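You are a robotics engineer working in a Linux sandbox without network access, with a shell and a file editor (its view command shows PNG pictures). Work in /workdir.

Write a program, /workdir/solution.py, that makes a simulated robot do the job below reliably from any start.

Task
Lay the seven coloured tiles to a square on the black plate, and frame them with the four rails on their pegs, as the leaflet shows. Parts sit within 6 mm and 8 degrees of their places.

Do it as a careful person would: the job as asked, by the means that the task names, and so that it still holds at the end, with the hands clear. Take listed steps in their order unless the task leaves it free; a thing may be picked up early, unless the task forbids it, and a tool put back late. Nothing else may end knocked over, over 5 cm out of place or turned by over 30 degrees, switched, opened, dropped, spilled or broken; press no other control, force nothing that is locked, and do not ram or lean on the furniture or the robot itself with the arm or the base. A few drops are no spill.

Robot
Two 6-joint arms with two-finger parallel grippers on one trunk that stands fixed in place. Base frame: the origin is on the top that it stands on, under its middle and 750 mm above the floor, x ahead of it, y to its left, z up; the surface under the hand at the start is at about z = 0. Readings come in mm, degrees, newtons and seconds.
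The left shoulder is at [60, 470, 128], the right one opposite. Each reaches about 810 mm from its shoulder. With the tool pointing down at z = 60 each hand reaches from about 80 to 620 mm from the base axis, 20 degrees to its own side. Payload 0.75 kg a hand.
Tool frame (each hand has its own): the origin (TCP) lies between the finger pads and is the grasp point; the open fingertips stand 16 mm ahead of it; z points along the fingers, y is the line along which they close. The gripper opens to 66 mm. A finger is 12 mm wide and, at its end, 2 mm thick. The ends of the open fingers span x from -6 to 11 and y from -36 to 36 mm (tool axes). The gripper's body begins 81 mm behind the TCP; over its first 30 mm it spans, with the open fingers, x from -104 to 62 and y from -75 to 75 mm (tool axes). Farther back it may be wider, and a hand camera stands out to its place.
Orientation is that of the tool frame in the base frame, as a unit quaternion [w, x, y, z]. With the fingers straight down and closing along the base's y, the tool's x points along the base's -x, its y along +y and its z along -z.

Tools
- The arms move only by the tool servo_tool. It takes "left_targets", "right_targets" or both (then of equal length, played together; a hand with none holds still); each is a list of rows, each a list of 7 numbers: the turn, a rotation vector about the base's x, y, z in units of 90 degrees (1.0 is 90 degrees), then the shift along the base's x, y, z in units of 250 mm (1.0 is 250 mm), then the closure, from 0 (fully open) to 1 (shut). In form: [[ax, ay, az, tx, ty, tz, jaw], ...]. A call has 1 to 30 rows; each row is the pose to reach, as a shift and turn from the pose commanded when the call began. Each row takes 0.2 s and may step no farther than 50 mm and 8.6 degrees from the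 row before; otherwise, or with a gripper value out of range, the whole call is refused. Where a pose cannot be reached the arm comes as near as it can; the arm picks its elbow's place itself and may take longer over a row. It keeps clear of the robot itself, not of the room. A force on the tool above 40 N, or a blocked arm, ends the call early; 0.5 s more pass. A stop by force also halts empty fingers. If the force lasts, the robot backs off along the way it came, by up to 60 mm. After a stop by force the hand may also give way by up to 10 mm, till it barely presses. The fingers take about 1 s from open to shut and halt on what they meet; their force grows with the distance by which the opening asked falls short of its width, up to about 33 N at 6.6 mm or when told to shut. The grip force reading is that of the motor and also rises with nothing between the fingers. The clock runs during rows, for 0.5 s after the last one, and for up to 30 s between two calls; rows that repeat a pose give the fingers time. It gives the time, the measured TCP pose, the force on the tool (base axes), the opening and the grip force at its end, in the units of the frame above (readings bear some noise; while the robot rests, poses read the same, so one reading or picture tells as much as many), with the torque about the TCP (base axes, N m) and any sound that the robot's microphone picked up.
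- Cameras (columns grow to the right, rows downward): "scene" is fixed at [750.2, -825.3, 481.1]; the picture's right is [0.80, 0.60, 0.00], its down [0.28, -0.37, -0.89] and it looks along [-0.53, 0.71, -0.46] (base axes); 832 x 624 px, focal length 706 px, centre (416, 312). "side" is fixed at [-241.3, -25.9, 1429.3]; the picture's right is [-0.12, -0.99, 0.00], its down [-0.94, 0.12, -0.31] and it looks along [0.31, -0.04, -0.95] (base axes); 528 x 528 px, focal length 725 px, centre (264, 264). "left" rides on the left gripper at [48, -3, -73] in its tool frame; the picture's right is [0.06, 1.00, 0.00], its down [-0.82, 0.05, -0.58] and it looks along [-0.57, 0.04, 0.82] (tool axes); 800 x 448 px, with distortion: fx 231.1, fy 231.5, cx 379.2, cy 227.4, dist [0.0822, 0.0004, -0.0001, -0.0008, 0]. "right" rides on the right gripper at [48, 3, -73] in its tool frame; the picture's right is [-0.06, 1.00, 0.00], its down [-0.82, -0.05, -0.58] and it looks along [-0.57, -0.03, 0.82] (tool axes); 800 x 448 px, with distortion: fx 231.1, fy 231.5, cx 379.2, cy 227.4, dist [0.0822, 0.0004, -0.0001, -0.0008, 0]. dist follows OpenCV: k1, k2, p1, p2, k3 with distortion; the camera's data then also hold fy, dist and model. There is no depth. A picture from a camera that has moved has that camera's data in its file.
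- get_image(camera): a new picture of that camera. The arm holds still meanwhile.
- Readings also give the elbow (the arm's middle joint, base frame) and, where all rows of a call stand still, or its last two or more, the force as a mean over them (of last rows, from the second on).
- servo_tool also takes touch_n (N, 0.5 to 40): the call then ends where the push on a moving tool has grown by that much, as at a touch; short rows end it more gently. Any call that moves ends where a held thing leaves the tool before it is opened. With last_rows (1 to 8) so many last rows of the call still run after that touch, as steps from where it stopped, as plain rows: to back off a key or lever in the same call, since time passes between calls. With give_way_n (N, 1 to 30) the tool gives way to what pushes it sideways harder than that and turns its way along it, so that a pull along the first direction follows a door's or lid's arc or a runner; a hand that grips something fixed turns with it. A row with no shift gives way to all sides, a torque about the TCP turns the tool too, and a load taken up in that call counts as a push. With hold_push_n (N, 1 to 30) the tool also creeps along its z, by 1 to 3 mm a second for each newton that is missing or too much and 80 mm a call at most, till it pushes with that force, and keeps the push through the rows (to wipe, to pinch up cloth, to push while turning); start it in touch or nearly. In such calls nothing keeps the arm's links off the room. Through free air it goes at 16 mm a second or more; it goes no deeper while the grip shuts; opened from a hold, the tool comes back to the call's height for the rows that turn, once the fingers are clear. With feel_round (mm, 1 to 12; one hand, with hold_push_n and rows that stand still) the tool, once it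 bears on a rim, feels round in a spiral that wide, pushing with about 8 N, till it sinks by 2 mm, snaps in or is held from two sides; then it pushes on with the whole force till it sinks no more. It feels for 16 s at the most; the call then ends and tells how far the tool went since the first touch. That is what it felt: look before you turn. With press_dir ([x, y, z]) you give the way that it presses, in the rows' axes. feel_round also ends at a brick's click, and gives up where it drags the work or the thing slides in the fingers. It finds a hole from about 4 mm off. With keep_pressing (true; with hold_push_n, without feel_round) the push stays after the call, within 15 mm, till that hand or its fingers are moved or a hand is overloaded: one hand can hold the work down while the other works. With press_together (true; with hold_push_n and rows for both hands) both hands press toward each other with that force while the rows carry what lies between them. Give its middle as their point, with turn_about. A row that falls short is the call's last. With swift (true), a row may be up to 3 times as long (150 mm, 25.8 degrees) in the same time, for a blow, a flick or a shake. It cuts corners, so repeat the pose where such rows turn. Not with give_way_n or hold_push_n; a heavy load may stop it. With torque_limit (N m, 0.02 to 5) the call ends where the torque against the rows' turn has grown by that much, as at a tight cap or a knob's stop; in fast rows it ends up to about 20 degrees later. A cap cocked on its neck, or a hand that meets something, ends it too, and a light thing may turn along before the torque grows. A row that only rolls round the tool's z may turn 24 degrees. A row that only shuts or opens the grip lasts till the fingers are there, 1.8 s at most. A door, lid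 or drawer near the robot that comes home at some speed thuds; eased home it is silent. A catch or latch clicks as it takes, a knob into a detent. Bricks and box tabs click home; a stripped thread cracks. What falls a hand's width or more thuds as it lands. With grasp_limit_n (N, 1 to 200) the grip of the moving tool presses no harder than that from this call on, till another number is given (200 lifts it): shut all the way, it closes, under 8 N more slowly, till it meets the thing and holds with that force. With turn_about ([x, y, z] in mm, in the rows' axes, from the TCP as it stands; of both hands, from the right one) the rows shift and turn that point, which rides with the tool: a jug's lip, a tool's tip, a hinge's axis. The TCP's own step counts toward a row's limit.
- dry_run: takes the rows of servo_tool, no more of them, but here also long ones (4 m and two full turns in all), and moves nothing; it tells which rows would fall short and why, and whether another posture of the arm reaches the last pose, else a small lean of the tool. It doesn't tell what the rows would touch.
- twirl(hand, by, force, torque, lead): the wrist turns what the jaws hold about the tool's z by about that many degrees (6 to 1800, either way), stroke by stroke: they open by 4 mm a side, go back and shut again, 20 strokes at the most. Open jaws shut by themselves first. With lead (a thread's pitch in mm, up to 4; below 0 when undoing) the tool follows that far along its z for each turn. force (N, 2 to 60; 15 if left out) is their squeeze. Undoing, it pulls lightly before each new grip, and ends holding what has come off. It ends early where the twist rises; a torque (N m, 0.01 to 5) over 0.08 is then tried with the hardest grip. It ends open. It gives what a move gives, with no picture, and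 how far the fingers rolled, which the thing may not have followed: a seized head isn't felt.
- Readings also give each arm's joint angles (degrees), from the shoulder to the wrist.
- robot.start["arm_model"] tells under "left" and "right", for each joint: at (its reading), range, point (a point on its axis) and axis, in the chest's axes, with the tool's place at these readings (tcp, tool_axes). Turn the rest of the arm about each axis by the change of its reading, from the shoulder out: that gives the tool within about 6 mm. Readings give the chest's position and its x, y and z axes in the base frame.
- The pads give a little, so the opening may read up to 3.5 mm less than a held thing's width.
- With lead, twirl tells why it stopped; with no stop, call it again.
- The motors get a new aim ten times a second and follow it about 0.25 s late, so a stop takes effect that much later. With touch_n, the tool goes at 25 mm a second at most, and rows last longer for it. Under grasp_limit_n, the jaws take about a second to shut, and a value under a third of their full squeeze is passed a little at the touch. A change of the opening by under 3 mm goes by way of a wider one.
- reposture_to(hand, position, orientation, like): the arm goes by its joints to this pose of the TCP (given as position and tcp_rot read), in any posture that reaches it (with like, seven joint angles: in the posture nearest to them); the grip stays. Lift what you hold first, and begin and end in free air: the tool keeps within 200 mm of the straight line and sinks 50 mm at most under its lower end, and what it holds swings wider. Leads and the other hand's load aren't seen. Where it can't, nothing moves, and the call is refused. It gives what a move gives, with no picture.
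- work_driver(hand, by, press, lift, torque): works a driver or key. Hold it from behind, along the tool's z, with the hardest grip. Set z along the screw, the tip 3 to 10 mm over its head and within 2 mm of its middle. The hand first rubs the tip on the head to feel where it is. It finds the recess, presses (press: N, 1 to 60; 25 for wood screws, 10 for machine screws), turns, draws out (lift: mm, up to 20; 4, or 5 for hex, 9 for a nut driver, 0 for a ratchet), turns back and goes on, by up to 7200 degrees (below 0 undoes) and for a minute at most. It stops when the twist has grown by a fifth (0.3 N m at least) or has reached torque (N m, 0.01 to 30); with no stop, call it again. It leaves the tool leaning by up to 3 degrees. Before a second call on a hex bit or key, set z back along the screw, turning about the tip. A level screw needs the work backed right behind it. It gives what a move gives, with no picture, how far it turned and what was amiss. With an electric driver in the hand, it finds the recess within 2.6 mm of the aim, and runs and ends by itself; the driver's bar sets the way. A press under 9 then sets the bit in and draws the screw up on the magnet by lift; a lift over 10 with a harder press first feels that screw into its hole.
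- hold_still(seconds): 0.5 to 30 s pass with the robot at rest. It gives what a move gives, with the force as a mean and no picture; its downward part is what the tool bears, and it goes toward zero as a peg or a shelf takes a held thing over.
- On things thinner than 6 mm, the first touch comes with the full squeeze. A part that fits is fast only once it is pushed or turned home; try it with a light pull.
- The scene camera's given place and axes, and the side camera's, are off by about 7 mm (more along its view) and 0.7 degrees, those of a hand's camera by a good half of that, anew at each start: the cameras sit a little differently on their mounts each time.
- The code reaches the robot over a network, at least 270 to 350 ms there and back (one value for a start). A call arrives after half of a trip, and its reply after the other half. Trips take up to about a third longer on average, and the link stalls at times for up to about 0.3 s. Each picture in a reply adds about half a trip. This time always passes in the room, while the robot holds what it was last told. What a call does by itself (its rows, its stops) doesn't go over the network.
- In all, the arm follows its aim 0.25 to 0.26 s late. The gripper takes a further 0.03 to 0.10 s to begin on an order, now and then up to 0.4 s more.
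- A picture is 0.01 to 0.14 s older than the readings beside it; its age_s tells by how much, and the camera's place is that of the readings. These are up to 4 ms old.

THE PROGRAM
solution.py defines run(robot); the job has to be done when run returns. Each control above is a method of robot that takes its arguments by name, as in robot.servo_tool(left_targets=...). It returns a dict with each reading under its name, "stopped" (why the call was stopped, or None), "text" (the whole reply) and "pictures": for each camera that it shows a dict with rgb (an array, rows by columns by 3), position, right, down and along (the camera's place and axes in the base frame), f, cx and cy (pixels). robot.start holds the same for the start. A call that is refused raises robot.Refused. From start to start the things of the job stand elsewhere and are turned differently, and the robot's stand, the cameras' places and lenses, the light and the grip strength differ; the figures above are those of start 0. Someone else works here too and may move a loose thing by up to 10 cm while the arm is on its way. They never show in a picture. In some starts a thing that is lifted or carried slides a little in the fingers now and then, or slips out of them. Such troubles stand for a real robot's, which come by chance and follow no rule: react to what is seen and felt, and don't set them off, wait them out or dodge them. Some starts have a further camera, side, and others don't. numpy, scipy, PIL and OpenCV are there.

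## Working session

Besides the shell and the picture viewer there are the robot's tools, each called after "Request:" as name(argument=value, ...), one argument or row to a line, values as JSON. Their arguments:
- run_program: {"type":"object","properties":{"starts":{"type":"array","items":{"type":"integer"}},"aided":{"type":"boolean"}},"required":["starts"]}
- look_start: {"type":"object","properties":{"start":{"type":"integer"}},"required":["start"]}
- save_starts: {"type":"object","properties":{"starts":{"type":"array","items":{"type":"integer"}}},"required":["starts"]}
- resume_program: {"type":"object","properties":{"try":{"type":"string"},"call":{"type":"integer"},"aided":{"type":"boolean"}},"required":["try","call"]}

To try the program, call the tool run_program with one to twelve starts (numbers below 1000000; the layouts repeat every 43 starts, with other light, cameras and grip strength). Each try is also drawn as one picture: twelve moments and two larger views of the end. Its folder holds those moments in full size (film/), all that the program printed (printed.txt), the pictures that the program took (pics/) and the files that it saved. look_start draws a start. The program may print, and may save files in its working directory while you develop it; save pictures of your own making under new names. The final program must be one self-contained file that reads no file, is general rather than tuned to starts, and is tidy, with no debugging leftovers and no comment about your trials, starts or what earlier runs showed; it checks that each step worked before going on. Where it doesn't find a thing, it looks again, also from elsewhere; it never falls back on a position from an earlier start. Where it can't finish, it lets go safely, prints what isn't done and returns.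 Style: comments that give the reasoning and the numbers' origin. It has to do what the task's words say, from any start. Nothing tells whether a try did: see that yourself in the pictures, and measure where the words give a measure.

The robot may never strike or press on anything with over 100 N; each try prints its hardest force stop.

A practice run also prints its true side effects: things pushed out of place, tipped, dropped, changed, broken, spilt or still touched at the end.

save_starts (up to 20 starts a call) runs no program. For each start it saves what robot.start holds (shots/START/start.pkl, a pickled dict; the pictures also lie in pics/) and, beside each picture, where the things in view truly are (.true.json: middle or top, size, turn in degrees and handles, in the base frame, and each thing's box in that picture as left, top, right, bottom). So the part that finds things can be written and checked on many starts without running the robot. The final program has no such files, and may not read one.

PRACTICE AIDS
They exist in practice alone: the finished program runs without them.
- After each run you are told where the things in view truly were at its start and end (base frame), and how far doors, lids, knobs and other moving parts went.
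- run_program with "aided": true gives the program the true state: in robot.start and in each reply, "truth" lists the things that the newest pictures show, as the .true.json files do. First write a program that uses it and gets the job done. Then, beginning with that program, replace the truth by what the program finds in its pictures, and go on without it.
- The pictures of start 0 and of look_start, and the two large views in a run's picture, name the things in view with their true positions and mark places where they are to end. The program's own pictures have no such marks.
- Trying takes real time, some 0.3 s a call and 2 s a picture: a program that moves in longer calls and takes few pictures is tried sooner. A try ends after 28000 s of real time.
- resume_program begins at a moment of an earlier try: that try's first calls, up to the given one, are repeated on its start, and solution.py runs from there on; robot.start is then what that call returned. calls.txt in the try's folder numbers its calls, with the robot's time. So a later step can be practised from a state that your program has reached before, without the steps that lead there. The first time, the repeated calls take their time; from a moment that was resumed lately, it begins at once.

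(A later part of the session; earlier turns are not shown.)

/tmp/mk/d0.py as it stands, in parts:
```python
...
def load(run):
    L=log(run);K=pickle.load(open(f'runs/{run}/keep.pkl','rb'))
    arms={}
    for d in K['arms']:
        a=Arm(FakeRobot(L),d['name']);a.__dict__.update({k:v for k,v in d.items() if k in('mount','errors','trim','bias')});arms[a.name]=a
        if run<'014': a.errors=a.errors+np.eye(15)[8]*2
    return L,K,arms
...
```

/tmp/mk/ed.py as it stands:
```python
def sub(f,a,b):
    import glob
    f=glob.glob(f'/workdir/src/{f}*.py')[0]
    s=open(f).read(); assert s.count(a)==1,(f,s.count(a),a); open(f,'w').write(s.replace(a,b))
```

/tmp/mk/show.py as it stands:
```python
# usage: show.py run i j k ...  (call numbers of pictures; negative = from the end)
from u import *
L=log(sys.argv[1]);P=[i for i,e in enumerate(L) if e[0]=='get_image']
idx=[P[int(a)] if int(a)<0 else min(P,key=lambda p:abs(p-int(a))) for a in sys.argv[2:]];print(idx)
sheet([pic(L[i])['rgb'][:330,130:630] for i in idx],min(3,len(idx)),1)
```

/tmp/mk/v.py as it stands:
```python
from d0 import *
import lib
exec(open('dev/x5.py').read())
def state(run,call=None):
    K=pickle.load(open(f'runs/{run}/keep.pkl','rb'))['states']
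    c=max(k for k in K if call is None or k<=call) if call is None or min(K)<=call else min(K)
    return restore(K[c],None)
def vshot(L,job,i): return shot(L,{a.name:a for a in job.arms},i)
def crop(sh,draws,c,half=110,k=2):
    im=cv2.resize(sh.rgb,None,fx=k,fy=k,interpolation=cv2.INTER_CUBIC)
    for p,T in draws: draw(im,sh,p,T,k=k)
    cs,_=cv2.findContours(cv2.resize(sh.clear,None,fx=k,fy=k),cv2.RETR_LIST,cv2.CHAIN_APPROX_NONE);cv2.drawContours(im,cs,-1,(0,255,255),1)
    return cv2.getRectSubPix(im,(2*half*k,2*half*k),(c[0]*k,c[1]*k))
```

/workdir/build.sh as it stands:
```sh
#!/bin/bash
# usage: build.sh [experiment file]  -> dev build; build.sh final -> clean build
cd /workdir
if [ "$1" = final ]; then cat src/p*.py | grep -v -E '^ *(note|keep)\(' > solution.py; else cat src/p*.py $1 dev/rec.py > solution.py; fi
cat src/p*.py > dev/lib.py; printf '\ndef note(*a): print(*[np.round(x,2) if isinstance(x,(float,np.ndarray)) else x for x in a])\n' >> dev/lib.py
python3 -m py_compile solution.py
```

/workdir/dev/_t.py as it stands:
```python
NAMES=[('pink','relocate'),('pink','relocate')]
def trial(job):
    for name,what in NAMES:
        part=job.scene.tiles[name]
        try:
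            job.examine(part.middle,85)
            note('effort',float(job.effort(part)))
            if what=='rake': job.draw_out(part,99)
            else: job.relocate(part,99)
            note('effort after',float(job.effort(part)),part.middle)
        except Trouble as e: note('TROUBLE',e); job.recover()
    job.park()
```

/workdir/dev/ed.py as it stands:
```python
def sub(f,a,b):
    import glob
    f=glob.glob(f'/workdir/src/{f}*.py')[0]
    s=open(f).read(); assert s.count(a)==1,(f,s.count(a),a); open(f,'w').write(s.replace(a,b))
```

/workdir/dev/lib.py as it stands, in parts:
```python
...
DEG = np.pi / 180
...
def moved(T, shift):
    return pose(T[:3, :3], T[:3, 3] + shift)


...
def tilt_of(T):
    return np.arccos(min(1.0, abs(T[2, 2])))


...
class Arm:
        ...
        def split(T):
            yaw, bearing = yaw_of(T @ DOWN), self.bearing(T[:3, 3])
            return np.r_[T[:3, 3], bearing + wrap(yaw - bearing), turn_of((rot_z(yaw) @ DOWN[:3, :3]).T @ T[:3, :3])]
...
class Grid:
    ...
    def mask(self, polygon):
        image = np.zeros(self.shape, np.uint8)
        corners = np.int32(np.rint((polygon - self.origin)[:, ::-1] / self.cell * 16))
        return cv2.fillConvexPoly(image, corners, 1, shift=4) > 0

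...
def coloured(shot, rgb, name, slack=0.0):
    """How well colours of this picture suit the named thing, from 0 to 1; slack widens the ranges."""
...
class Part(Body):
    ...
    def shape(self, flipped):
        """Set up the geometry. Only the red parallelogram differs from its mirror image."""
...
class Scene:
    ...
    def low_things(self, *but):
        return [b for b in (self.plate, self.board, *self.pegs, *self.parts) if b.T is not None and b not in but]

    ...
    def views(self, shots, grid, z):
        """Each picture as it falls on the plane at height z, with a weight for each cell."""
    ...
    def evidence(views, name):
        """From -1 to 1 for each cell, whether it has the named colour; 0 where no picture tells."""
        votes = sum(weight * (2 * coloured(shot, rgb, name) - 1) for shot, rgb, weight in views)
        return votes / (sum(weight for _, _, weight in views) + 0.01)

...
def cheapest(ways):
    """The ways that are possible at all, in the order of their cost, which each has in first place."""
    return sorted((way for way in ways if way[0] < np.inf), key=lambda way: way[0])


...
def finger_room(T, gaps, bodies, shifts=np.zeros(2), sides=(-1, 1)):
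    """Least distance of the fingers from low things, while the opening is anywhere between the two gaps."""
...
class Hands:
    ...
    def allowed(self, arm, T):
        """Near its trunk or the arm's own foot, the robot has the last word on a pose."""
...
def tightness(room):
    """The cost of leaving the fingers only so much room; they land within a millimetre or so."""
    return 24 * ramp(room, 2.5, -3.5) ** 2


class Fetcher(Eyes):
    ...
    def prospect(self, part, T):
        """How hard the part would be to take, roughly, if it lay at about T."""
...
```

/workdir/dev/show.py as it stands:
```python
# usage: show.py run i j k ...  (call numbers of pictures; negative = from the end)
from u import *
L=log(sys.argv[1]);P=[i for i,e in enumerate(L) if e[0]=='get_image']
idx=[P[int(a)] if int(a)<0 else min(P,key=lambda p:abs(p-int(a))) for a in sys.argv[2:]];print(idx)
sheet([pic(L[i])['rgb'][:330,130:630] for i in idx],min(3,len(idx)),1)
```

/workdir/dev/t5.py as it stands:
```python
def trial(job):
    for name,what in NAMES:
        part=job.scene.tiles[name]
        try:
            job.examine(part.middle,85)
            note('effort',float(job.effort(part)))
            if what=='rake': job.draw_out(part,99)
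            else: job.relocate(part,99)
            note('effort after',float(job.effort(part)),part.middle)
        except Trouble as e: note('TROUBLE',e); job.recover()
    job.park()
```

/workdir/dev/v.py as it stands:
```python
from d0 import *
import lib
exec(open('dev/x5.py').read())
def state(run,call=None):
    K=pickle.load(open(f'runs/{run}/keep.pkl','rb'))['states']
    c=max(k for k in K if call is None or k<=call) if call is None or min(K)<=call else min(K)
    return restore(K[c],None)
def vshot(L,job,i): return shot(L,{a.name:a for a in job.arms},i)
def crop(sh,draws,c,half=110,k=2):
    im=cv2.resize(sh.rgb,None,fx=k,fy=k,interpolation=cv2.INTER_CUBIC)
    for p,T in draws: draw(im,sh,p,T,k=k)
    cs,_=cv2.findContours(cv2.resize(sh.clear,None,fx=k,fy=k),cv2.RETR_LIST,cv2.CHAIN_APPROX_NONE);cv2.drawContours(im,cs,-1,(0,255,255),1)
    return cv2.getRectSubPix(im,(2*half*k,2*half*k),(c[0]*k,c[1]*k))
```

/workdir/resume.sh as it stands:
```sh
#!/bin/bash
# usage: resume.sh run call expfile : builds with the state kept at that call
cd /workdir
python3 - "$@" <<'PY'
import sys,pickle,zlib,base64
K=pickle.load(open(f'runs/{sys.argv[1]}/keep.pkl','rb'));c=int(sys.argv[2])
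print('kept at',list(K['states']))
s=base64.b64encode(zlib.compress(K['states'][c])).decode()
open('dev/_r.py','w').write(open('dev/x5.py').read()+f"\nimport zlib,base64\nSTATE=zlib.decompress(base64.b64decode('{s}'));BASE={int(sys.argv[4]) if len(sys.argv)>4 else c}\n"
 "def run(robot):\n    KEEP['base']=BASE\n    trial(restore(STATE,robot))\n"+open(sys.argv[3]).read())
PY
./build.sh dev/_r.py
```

```bash
cd /workdir && grep -n "pink\|TROUBLE\|land\|rehearse\|closed\|move" runs/030_start150/notes.txt | awk -F'[][]' '$2>=250 && $2<=470' | grep -v "measure" | cut -c1-170 | head -90
```

```text
231:[251] move left [342.7  126.59 105.  ] 180.0 1 miss [-0.42 -1.02  0.71] None
240:[255] move left [269.98 285.59  85.  ] 120.0 1 miss [0.37 0.14 0.55] None
241:[258] move left [324.89 490.49  85.  ] -150.0 1 miss [ 2.45 -2.28  0.3 ] None
246:[284] relocate pink left 11.61 11.12 to [190.  117.5   0. ] 0.0
247:[285] move left [182.07 411.44  58.2 ] -55.39 1 miss [-0.84  0.62  1.41] None
250:[289]   rehearse [ 0.78  1.13 24.47]
251:[290]   rehearse [ 0.82  0.73 25.75]
252:[291]   rehearse [ 1.84  2.66 37.17]
253:[292]   land [ 2.85  3.36 40.23] force [ 0.8 -1.3  3.9]
254:[293]   rehearse [ 3.98  5.15 63.17]
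255:[294]   rehearse [ 1.65  1.4  24.56]
256:[295]   rehearse [ 2.13  2.08 38.66]
257:[296]   land [ 2.42  2.59 41.44] force [ 1.5 -1.   3.6]
258:[297]   rehearse [ 3.16  4.77 68.47]
259:[298]   rehearse [ 2.42  1.6  35.72]
260:[299]   rehearse [ 2.49  2.85 36.24]
261:[300]   land [ 3.2   3.8  40.16] force [ 0.8 -1.2  3.3]
262:[301]   rehearse [ 3.54  4.34 64.75]
263:[302]   rehearse [-0.42  0.59 39.1 ]
264:[303]   rehearse [ 2.36  2.21 42.22]
265:[304]   land [ 2.35  2.45 43.  ] force [ 1.5 -0.5  4.2]
266:[304] TROUBLE the left hand does not come down where it should
267:[307] move left [312.7  126.59 105.  ] 0.0 1 miss [-0.72 -0.72 19.12] None
271:[311] move left [342.7  126.59 105.  ] 180.0 1 miss [-1.52  3.3   0.05] None
280:[315] move left [268.38 285.55  85.  ] 120.0 1 miss [ 0.86 -0.25  2.16] None
281:[318] move left [323.28 490.45  85.  ] -150.0 1 miss [ 1.43  0.43 -0.01] None
286:[346] relocate pink left 13.11 12.62 to [190.  117.5   0. ] 0.0
287:[347] move left [182.39 411.54  58.21] -55.41 1 miss [-0.   -2.26  0.95] None
290:[351]   rehearse [ 0.5   0.67 28.12]
291:[352]   rehearse [ 3.29  2.67 27.54]
292:[353]   rehearse [ 3.02  3.09 39.63]
293:[354]   land [ 3.02  2.88 39.17] force [-0.3  0.1  3. ]
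294:[355]   rehearse [ 3.89  4.78 67.3 ]
295:[356]   rehearse [ 1.89  2.04 33.99]
296:[357]   rehearse [ 2.8   2.03 39.67]
297:[358]   land [ 2.87  3.18 39.48] force [ 0.2 -0.3  4. ]
298:[359]   rehearse [ 4.1   5.67 66.13]
299:[360]   rehearse [-0.13  0.28 31.32]
300:[361]   rehearse [ 1.85  2.24 36.67]
301:[362]   land [ 2.    2.41 40.8 ] force [ 0.6 -0.5  4.1]
302:[363]   rehearse [ 4.04  4.65 65.29]
303:[364]   rehearse [ 1.61  2.2  36.26]
304:[365]   rehearse [ 2.94  3.14 43.06]
305:[366]   land [-0.17  3.   19.55] force [-3.   1.4  1.7]
306:[366] TROUBLE the left hand does not come down where it should
307:[369] move left [312.57 126.69 105.  ] 0.0 1 miss [-2.26  1.38  8.31] None
311:[372] move left [342.57 126.69 105.  ] 180.0 1 miss [ 2.78 -0.59 -0.47] None
320:[376] move left [268.35 285.61  85.  ] 120.0 1 miss [-0.3   1.15  1.39] None
321:[379] move left [323.26 490.51  85.  ] -150.0 1 miss [1.8  1.15 1.04] None
326:[409] rake pink left 15.48 38.0 [22.   38.11  4.26] [-20.   -34.64   0.  ]
327:[410] move left [214.88 451.01  59.26] -120.0 1 miss [-2.15 -0.35 -1.19] None
329:[412]   rehearse [-0.04 -0.13  0.06]
330:[413]   land [ 0.52 -0.28  1.1 ] force [-1.3  0.9  2.3]
332:[416] move left [325.02 378.51 130.  ] 180.0 1 miss [ 3.96  5.84 -0.67] None
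333:[419] move left [175.02 228.51 130.  ] 90.0 1 miss [ 0.41 -1.57  3.01] None
337:[420] spot pink 0.9 0.77 [191.52 413.9    3.92] 0.18
338:[443] rake pink left 24.2 38.0 [ -0.  -46.    5.1] [ 0. 40.  0.]
339:[444] move left [191.52 367.9   60.1 ] 90.0 1 miss [-1.41  0.52 -1.89] None
341:[446]   rehearse [ 0.58 -0.72 -0.54]
342:[447]   land [0.34 1.32 0.42] force [0.1 1.2 1.2]
344:[451] move left [321.03 531.49 130.  ] -150.0 1 miss [-0.62  3.01  0.57] None
345:[454] move left [266.12 326.59 130.  ] 120.0 1 miss [ 0.38 -2.91  0.91] None
347:[455] spot pink 0.9 0.76 [193.62 438.64   3.03] 0.09
```

```bash
cd /workdir && python3 - <<'E'
import pickle,glob,re,collections
c=collections.Counter()
for f in sorted(glob.glob('runs/03[0-6]_*/log.pkl')):
    L=pickle.load(open(f,'rb'))
    for i,e in enumerate(L):
        if e[0]=='dry_run':
            t=e[2]['text'];n=len(list(e[1].values())[0])
            rows=[int(w) for w in t.partition('fall short')[2].partition('(')[0].replace(',',' ').split() if w.isdigit()]
            k=('ok' if not rows else 'last-short' if n in rows else 'lag', 'noclear' if 'no clear' in t else 'another' if 'another' in t else '', 'body' if 'body' in t else '')
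            c[k]+=1
print(c)
E
```

```text
Counter({('last-short', 'noclear', 'body'): 262, ('ok', '', ''): 106, ('last-short', 'noclear', ''): 53, ('last-short', 'another', ''): 29, ('lag', 'another', 'body'): 4, ('last-short', 'another', 'body'): 2, ('lag', 'noclear', 'body'): 2, ('lag', 'another', ''): 1})
```

```bash
cd /workdir && python3 - <<'E'
import sys; sys.path.insert(0,'dev')
from ed import sub
sub('pa','''        for grasp in sorted(part.grasps, key=lambda grasp: grasp.cost):
            hand = T @ grasp.hand
            if grasp.cost < min(best, 0.1 + tilt_of(hand) / (8 * DEG)):
                cost = grasp.cost + min(self.planner.cost(arm, hand) for arm in self.arms)
                if cost < best:
                    best = min(best, cost + tightness(finger_room(hand, (grasp.width, grasp.opening), others) - 2))
        return best
''','''        for grasp, arm in product(sorted(part.grasps, key=lambda grasp: grasp.cost), self.arms):
            hand = T @ grasp.hand
            if grasp.cost < min(best, 0.1 + tilt_of(hand) / (8 * DEG)):       # the plain ones at each slant will do
                cost = grasp.cost + self.planner.cost(arm, hand)
                if cost < best:
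                    cost += tightness(finger_room(hand, (grasp.width, grasp.opening), others) - 2)
                best = cost if cost < best and self.allowed(arm, hand) else best
        return best
''')
sub('pa','''                then = self.prospect(part, T) + abs(length - 35) / 70
                for bother, fork, gap in rakes:
                    start = moved(fork, centre)
                    if finger_room(start, (gap, gap), others, np.outer(np.linspace(0, 1, 9), shift[:2])).min() > 2:
                        ways += [(max(cost(arm, start), cost(arm, moved(start, shift))) + bother + then,
                                  arm, fork, gap, shift) for arm in self.arms]
        for effort, arm, fork, gap, shift in cheapest(ways)[:30]:
''','''                steps = np.outer(np.linspace(0, 1, 9), shift[:2])
                clear = cheapest((bother + max(cost(arm, moved(fork, centre + k * shift)) for k in (0, 1)), arm, fork, gap)
                                 for bother, fork, gap in rakes for arm in self.arms
                                 if finger_room(moved(fork, centre), (gap, gap), others, steps).min() > 2)
                if clear and clear[0][0] < limit:
                    then = self.prospect(part, T) + abs(length - 35) / 70
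                    ways += [(effort + then, arm, fork, gap, shift) for effort, arm, fork, gap in clear[:4]]
        for effort, arm, fork, gap, shift in cheapest(ways)[:40]:
''')
E
(echo "NAMES=[('pink','relocate'),('pink','relocate')]"; cat dev/t5.py) > dev/_t.py && ./resume.sh 030_start150 68 dev/_t.py
```

```text
kept at [68, 113, 163, 205, 252, 312, 373, 511, 535, 559, 583, 607]
```

Request:
resume_program(
  try="030_start150",
  call=68,
)

```text
start 150: the program ran to its end; ended at 341 s after 324 calls; force stops 0; side effects: none; picture: runs/037_start150/film.png
truly, at the start (base frame, mm): frame rail middle [275.0, -113.0, 14.0], turned -3.0 degrees; frame rail middle [149.0, 52.0, 6.0], turned -99.0 degrees; frame rail middle [395.0, -98.0, 16.0], turned -79.0 degrees; frame rail middle [473.0, -197.0, 16.0], turned -70.0 degrees; large triangle tile middle [215.0, 417.0, 3.0], turned -119.0 degrees; large triangle tile middle [425.0, 407.0, 3.0], turned 140.0 degrees; small triangle tile middle [207.0, -183.0, 3.0], turned -19.0 degrees; small triangle tile middle [230.0, 284.0, 3.0], turned 33.0 degrees; parallelogram tile middle [109.0, -145.0, 3.0], turned 32.0 degrees; medium triangle tile middle [343.0, 281.0, 3.0], turned -87.0 degrees; square tile middle [166.0, 196.0, 3.0], turned -73.0 degrees; rail board middle [390.0, -110.0, 5.0], turned -90.0 degrees; frame plate middle [330.0, 125.0, 11.0], turned -90.0 degrees; colour reader middle [300.0, -325.0, 14.0], turned -90.0 degrees; colour reader switch middle [335.0, -367.0, 33.0], turned to -12.0 degrees (shut -12.0, open 12.0); read button middle [266.0, -367.0, 34.0], slid to -0.0 (shut 0.0, open 3.0)
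truly, at the end (base frame, mm): frame rail middle [275.0, -113.0, 14.0], turned -3.0 degrees; frame rail middle [149.0, 52.0, 6.0], turned -99.0 degrees; frame rail middle [395.0, -98.0, 16.0], turned -79.0 degrees; frame rail middle [473.0, -197.0, 16.0], turned -70.0 degrees; large triangle tile middle [229.0, 535.0, 3.0], turned -72.0 degrees; large triangle tile middle [425.0, 407.0, 3.0], turned 140.0 degrees; small triangle tile middle [207.0, -183.0, 3.0], turned -19.0 degrees; small triangle tile middle [230.0, 284.0, 3.0], turned 33.0 degrees; parallelogram tile middle [109.0, -145.0, 3.0], turned 32.0 degrees; medium triangle tile middle [343.0, 281.0, 3.0], turned -87.0 degrees; square tile middle [166.0, 196.0, 3.0], turned -73.0 degrees; read button middle [266.0, -367.0, 34.0], slid to -0.0 (shut 0.0, open 3.0); timer start button middle [230.0, -489.0, 28.0], slid to -0.0 (shut 0.0, open 3.0); colour reader switch middle [335.0, -367.0, 33.0], turned to -12.0 degrees (shut -12.0, open 12.0); puzzle timer middle [245.0, -510.0, 11.0], turned -90.0 degrees; colour reader middle [300.0, -325.0, 14.0], turned -90.0 degrees
truly, parts that move: colour reader switch turns from -12 (shut) to 12 (open) degrees: -12 at the start, -12 to -12 on the way, -12 at the end; read button slides from 0 (shut) to 3 (open) mm: -0 at the start, -0 to -0 on the way, -0 at the end; timer start button slides from 0 (shut) to 3 (open) mm: -0 at the start, -0 to -0 on the way, -0 at the end
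```

```bash
cd /workdir && cat runs/037_start150/notes.txt | cut -c1-200
```

```text
[1] move left [271.32 282.74  85.  ] 120.0 1 miss [-0.26 -0.44  0.02] None
[4] move left [326.23 487.64  85.  ] -150.0 1 miss [ 3.02 -0.98  1.81] None
[5]   measure pink [193.94 415.2    0.18] 22.39 tilt 0.04 0.95 0.71 [0.95]
[5]   measure orange [217.63 287.5   -0.04] 174.73 tilt 0.0 1.0 0.49 [1.]
[5]   measure pink [195.89 411.43   0.35] 22.06 tilt 0.05 0.93 0.84 [0.93]
[5]   measure orange [218.21 281.78   0.3 ] 174.34 tilt 0.03 0.98 1.2 [0.98]
[5] effort 4.61
[162] rake pink left 7.28 12.0 [  8.44 -44.13   2.15] 0.0 [17.5  30.31  0.  ]
[163] move left [204.34 367.3   57.15] -30.0 1 miss [-3.89  0.32 -1.36] None
[164]   measure pink [196.05 414.67   0.17] 22.58 tilt 0.04 1.0 0.19 [1.]
[165]   rehearse [2.05 1.08 0.07]
[166]   rehearse [-0.73 -2.08  0.73]
[167]   rehearse [-0.17  0.87  1.26]
[168]   land [-0.02  0.35 -0.26] force [-3.9  1.7  0.9]
[169]   raked [14.43 21.98 -0.25] [17.5  30.31  0.  ] [-10.6  -7.9  11.4] None
[171] move left [343.46 519.99 130.  ] -150.0 1 miss [ 0.28  1.21 -1.7 ] None
[174] move left [288.55 315.08 130.  ] 120.0 1 miss [0.96 1.33 1.27] None
[175]   measure orange [217.67 279.97   0.15] 174.4 tilt 0.03 1.0 1.23 [1.]
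[175]   measure orange [217.51 286.6   -0.06] 174.67 tilt 0.0 1.0 0.51 [1.]
[175]   measure pink [201.5  434.24   0.79] 33.71 tilt 0.06 0.78 0.4 [0.77 0.62 0.78]
[175] spot pink 0.94 5 False 0.81 [201.51 434.24   3.29] 0.06
[175] effort after 4.26 [201.51 434.24   3.29]
[177] move left [331.41 509.24  85.  ] -150.0 1 miss [ 1.09 -1.89 -0.12] None
[180] move left [276.51 304.34  85.  ] 120.0 1 miss [-1.95  0.18 -0.87] None
[181]   measure pink [201.45 434.39   0.35] 33.53 tilt 0.07 0.93 0.85 [0.93]
[181]   measure orange [217.86 281.21   0.31] 174.02 tilt 0.02 1.0 1.34 [1.]
[181]   measure pink [199.83 437.8    0.23] 33.95 tilt 0.04 0.97 0.72 [0.97]
[181]   measure orange [217.89 287.34   0.01] 174.65 tilt 0.0 1.0 0.46 [1.]
[181] effort 4.92
[309] rake pink left 7.1 25.0 [-20.   -34.64   3.1 ] 0.0 [50.  86.6  0. ]
[311] move left [179.83 403.16  58.1 ] -30.0 1 miss [-0.39  0.85 -2.42] None
[312]   measure pink [201.93 437.07   0.08] 34.14 tilt 0.02 1.0 0.2 [1.]
[313]   rehearse [2.27 0.01 3.19]
[314]   rehearse [-0.11  0.84 -0.5 ]
[315]   land [-0.48  0.53  0.26] force [-4.   1.8  5.5]
[316]   raked [52.   86.39 -0.11] [50.  86.6  0. ] [-7.5 -4.   7.6] None
[318] move left [304.43 614.6  130.  ] -120.0 1 miss [-1.31 -0.42 -0.36] None
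[321] move left [342.86 471.17 130.  ] 150.0 1 miss [ 1.11 -0.97 -0.34] None
[322]   measure pink [218.95 518.52   0.97] 69.36 tilt 0.17 0.81 0.4 [0.81 0.6  0.81]
[322] spot pink 0.9 5 False 0.78 [218.94 518.53   3.47] 0.17
[322] effort after 3.18 [218.94 518.53   3.47]
[324] move left [270. 440. 210.] -45.0 1 miss [-0.4   1.31  0.32] None
[324] real 294.75 cpu 13.99
```

```bash
cd /workdir && python3 dev/show.py 037_start150 169 175 178 322 2>&1 | tail -2; cat src/p9_eyes.py
```

```text
[172, 175, 178, 322]


# ------------------------------------------------------- looking and finding

def view_pose(target, yaw, pitch, roll, distance):
    """A hand pose that has the target in the clear part of the picture, above the fingers."""
    T = hand_pose((0, 0, 0), yaw, pitch, roll)
    return moved(T, target - apply(T, (45.0, 0, -94) + distance * np.array([-0.17, 0, 0.985])))


class Eyes(Hands):
    """Getting to know the table at the start, finding parts again, and checking those that are laid."""

    def get_to_know(self):
        """Look over the table with both hands, and calibrate them on their fingers and the plate."""
        scene, shots = self.scene, []
        for arm in self.arms:
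            self.active = arm
            self.park()
        for arm in self.arms:
            own = self.sweep(arm)
            self.travel(arm, hand_pose((200, 260 * arm.side, 160), -90 * DEG * arm.side, -20 * DEG))
            arm.set_gap(16)
            arm.mount = find_mount(own + [arm.look()], arm.mount)
            arm.tint = np.median([shot.table / shot.table[1] for shot in own], axis=0) * TABLE_COLOUR[1] / TABLE_COLOUR
            arm.aim_gap(OPEN)
            shots += own
        for shot in shots:
            shot.update()
        plate = spot_plate([shot for shot in shots if abs(shot.hand[1, 3]) < 300])
        views = []
        for arm in self.arms[::-1]:
            plate = self.calibrate_arm(arm, plate, views)
        shots += [shot for shot, _, _ in views]
        for shot in shots:
            shot.update()
        scene.anchor = plate
        scene.set_plate(plate)
        scene.find_leaflet(shots)
        scene.survey(shots)
        for arm in self.arms[::-1]:
            self.touch_plate(arm)
        keep(self)

    def touch_plate(self, arm):
        """The pictures leave the fingers' length open by a millimetre or two: a touch on the plate tells it."""
        scene = self.scene
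        spots = [scene.plate.T @ hand_pose((x, y, PLATE_TOP), yaw * DEG)
                 for x, y, yaw in product((-70, -30, 10), (-75, -30, 10, 50), range(0, 360, 45))]
        spots = [T for T in spots if finger_room(T, (0, 0), scene.low_things(scene.plate, scene.board)) > 10]
        # From there the camera should look across the plate, as it will at work.
        spot = min(spots, key=lambda T: self.planner.cost(arm, T) + norm(apply(T, (-30, 0, 0)) - scene.plate.middle) / 30)
        place = inv(scene.plate.T) @ spot
        arm.aim_gap(0)
        self.hover(arm, spot)
        spot = scene.plate.T @ place
        for height in (20, 6):
            arm.land(raised(spot, height), 0.9)
        arm.go(raised(spot, -3.5), step=1.5, trust=0.0)         # presses with about 10 N
        length = arm.hand[2, 3] - spot[2, 3]
        note("touch", arm.name, place[:2, 3], yaw_of(place @ DOWN) / DEG, float(length), arm.force)
        arm.rise(45)
        arm.aim_gap(OPEN)
        if -2 < length < 3.5:
            arm.lengthen(length)

    def sweep(self, arm):
        """Pictures of this arm's half of the table, from well above all that stands on it."""
        shots = []
        arm.aim_gap(OPEN)
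        for y, pitch in ((480, 0), (360, 0), (240, 0), (120, 0), (100, 24)):
            self.travel(arm, hand_pose((290, y * arm.side, 205 - 1.2 * pitch), -90 * DEG * arm.side, pitch * DEG))
            shots.append(arm.look())
        return shots

    def calibrate_arm(self, arm, plate, views):
        """Add this arm's views of the plate, from many sides, and refit its errors after each."""
        toward = unit((plate[:3, 3] - arm.shoulder) * (1, 1, 0))
        before, misses = len(views), np.zeros(1)
        for yaw, pitch, roll, distance in ((0, 15, 0, 290), (55, 10, 20, 260), (100, -10, 25, 230), (25, 10, 0, 190),
                                           (-55, 10, -20, 260), (-100, -10, -25, 230)):
            T = view_pose(plate[:3, 3], arm.bearing(plate[:3, 3]) + yaw * DEG, pitch * DEG, roll * DEG, distance)
            places = (moved(T, -k * toward) for k in range(0, 200, 5))
            # The leaflet, not yet measured, stands behind the plate: the hand stays short of the plate's middle.
            T = next((T for T in places if self.planner.cost(arm, raised(T, -20)) < 7
                      and T[0, 3] < plate[0, 3] + 10), None)
            if T is None:
                continue
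            self.travel(arm, T)
            shot = arm.look()
            rough = len(views) < before + 2
            guess, reaches = (spot_plate([shot]), (24, 14, 8, 5, 3, 2)) if rough else (plate, (10, 6, 3, 2))
            seen, information, good, _ = catch_plate(shot, guess, spread(15, 15, 5, 5), reaches)
            note(arm.name, yaw, "n", good, twist_of(inv(plate) @ seen) / [1, 1, 1, DEG, DEG, DEG])
            if good > 50:
                views.append((shot, inv(shot.camera) @ seen, information))
                plate, misses = calibrate(self.arms, views, plate)
        while misses.max() > 4 and len(views) > before:         # sound views miss by about 1
            del views[misses.argmax()]
            plate, misses = calibrate(self.arms, views, plate) if views else (plate, np.zeros(1))
        note("calibrated", arm.name, misses, arm.errors / np.r_[[DEG] * 6, [1] * 6, [DEG] * 3])
        if len(views) < before + 4:
            raise Trouble(f"the {arm.name} camera's views of the plate do not agree")
        return plate

    def look_round(self, point, height, sides=2):
        """Look for the missing parts round a point. Returns the pictures."""
        scene, shots = self.scene, self.examine(point, height, sides)
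        if not shots:
            return shots
        if not self.plate_seen:
            self.find_plate()
        grid = Grid(point[0] - 200, point[0] + 200, point[1] - 200, point[1] + 200, 2.5)
        layers = {z: scene.views(shots, grid, z) for z in range(5, 42, 6)}
        for part in scene.missing() * 2:        # twice, since a part that lies on another helps to explain it
            if part.T is None:
                scene.spot(part, layers, grid)
                part.laid = part.T is not None and self.in_place(part)
        scene.chart(scene.views(shots, scene.grid, 4), 4)
        return shots

    def search_all_over(self):
        """Look over the whole table from above, and then spot by spot from close by."""
        scene, missing = self.scene, self.scene.missing()
        scene.survey([shot for arm in self.arms for shot in self.sweep(arm)])
        for part in missing:
            part.laid = part.T is not None and self.in_place(part)
            if part.T is None and part.hint is not None:
                self.look_round(part.hint, 85)
        for y, x in product(range(-390, 391, 130), (110, 240, 370, 500)):
            if scene.missing():
                self.look_round(np.array([x, y, 0.0]), 110)

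    def examine(self, point, height, sides=2):
        """Close pictures of a place from several sides; the loose parts there are measured anew."""
        shots = list(islice(self.overlook(point, height), sides))
        for shot in shots:
            self.review(shot, point, 120)
        return shots

    def lies_flat(self, part):
        return abs(self.offset(part)[2]) < 2.3 and tilt_of(self.place_of(part)) < 2.5 * DEG

    def in_place(self, part):
        """Whether a rail sits on its pegs, or a tile can be slid home; its edge may still ride on a neighbour."""
        if part.is_rail:
            part.home = min(RAIL_HOMES, key=lambda home: norm(home[:2, 3] - self.place_of(part)[:2, 3]))
        x, y, z, yaw = self.offset(part)
        if part.is_rail:
            return bool(np.hypot(x, y) < 3 and abs(yaw) < 3 and self.lies_flat(part))
        askew = 15 + 10 * min(part.missed, 2)       # one that the fingers do not get round has to be pushed straight
        return bool(np.hypot(x, y) < 26 and abs(yaw) < askew and abs(z) < 4
                    and tilt_of(part.T) < 12 * DEG and not part.flipped)

    def inspect(self):
        """Measure the laid parts from two sides or more, which also shows if one rides on another."""
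        scene, shots, cameras = self.scene, [], []
        # The later parts come first: if one rides on an earlier one, it hides that one's edge.
        unsure = laid = [part for part in scene.parts[::-1]
                         if part.laid and all(other.laid for other in scene.lying_on(part))]
        if not laid:
            return
        for shot in self.overlook(scene.anchor[:3, 3], 105):
            if not self.plate_seen:
                before = scene.anchor
                self.find_plate()
                if norm(scene.anchor[:2, 3] - before[:2, 3]) > 5:
                    return self.inspect()
                continue
            # Pictures from different postures agree best if each is referred to the plate that it shows.
            shots.append(shot)
            cameras.append(inv(scene.plate.T) @ shot.camera)
            scene.set_plate(scene.anchor)
            for view, camera in zip(shots, cameras):
                view.camera = scene.anchor @ camera
            if len(shots) > 1:
                unsure = [part for part in unsure if not scene.measure(part, shots, part.T, (9, 6, 4, 2, 2), 0.6)]
                if not unsure:
                    break
        for part in laid:
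            note("  inspected", part.name, self.offset(part), tilt_of(part.T) / DEG, part in unsure)
            part.laid = self.in_place(part)
            if part in unsure and not scene.measure(part, shots, part.T, (3, 2, 2), 0.35):      # rails hide edges
                part.lose()
        if not all(part.laid for part in laid):
            raise Trouble(" and ".join(str(part) for part in laid if not part.laid) + " left the proper place")
```

View /workdir/runs/037_start150/film.png

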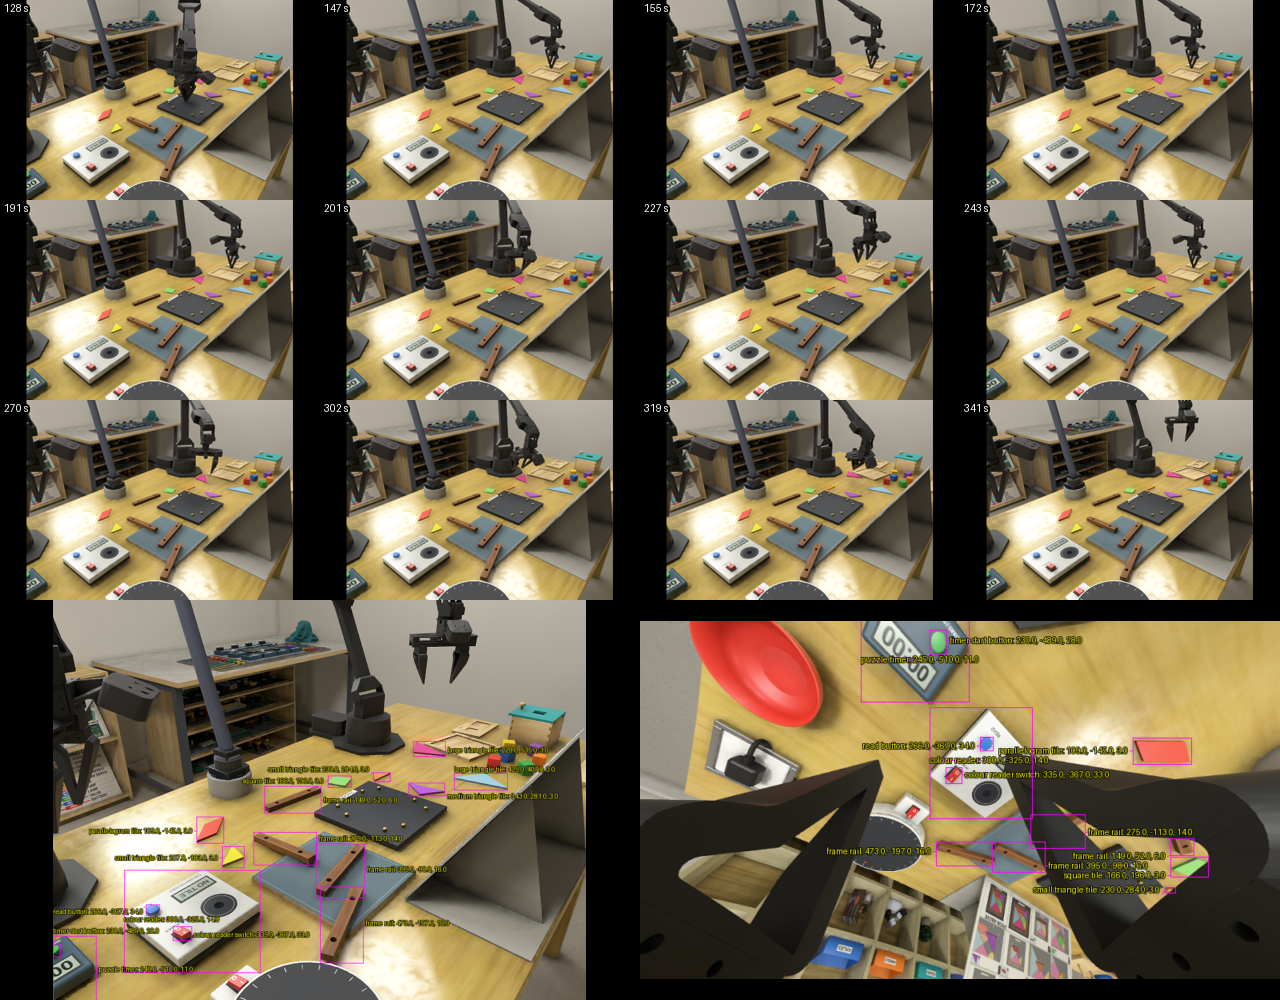

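```bash
cd /workdir && cat > dev/kn.py <<'E'
from v import *
run=sys.argv[1];job=state(run,int(sys.argv[2]));sc=job.scene
L=pickle.load(open(f'runs/{run}/log.pkl','rb'))
k=np.uint8(sc.known)*255
im=np.dstack([k]*3)
for b in sc.low_things(): im[sc.grid.mask(b.footprint)]=(255,0,0)
im=cv2.resize(im[::-1,::-1],None,fx=2,fy=2,interpolation=0)
ims=[im]
a=cv2.imread(f'runs/{run}/pics/{int(sys.argv[3]):03d}_left.png');b=cv2.imread(f'runs/{run}/pics/{int(sys.argv[4]):03d}_left.png')
H=np.vstack([a,b]);P=np.zeros((H.shape[0],im.shape[1],3),np.uint8);P[:im.shape[0]]=im[:H.shape[0]]
cv2.imwrite('v/a.png',np.hstack([P,H]))
E
ls runs/030_start150/pics | grep png | sed -n 5,12p; python3 dev/kn.py 030_start150 68 5 7
```

```text
005_left.png
007_left.png
009_left.png
012_left.png
014_left.png
018_left.png
022_right.png
024_right.png
```

View /workdir/v/a.png

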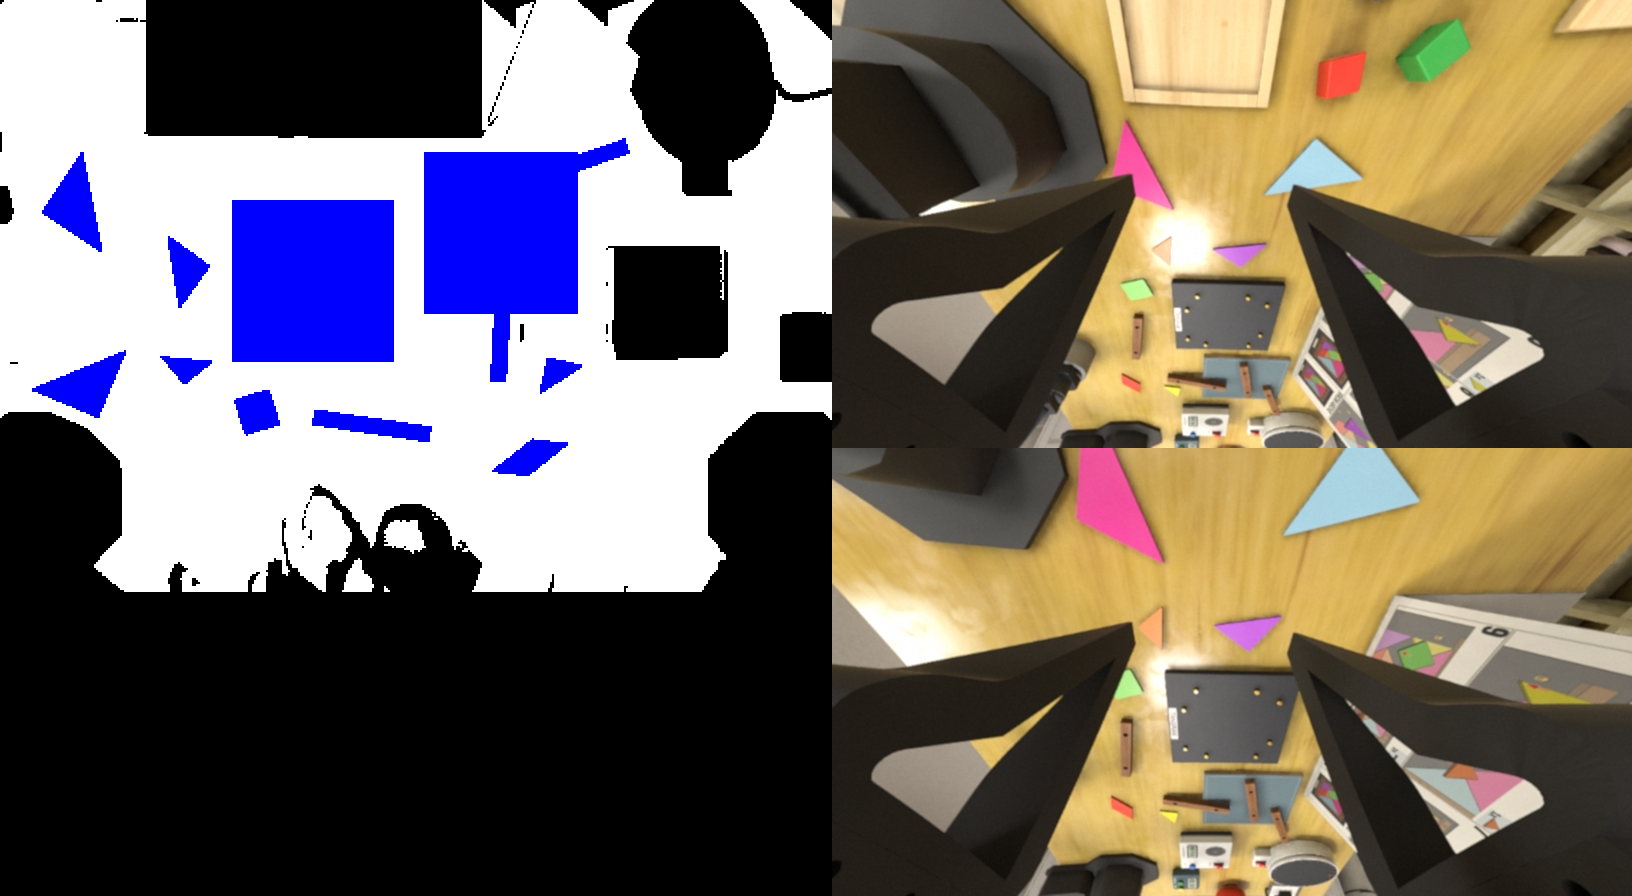

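```bash
cd /workdir && cat > dev/kn2.py <<'E'
from v import *
import glob
out=[]
for run in sys.argv[1:]:
    job=state(run,0);sc=job.scene
    L=pickle.load(open(f'runs/{run}/log.pkl','rb'))
    idx=[i for i,e in enumerate(L) if e[0]=='get_image' and i<58]
    shots=[vshot(L,job,i) for i in idx]
    V=sc.views(shots,sc.grid,4)
    sat=np.max([cv2.cvtColor(np.float32(rgb/sh.arm.tint),cv2.COLOR_RGB2HSV)[...,1]*(w>0)*(coloured(sh,rgb,'table')>0.5) for sh,rgb,w in V],axis=0)
    ok=sc.evidence(V,'table')>0.2
    im=np.zeros(sat.shape+(3,),np.uint8)
    im[ok]=(0,0,255);im[ok&(sat>0.36)]=(0,160,255);im[ok&(sat>0.42)]=(0,255,255);im[ok&(sat>0.48)]=(255,255,255)
    out.append(im[::-1,::-1])
while len(out)%3: out.append(out[0]*0)
cv2.imwrite('v/a.png',np.vstack([np.hstack(out[i:i+3]) for i in range(0,len(out),3)]))
E
python3 dev/kn2.py 030_start150 $(ls runs | grep ^034 | head -11)
```

```text
(no output)
```

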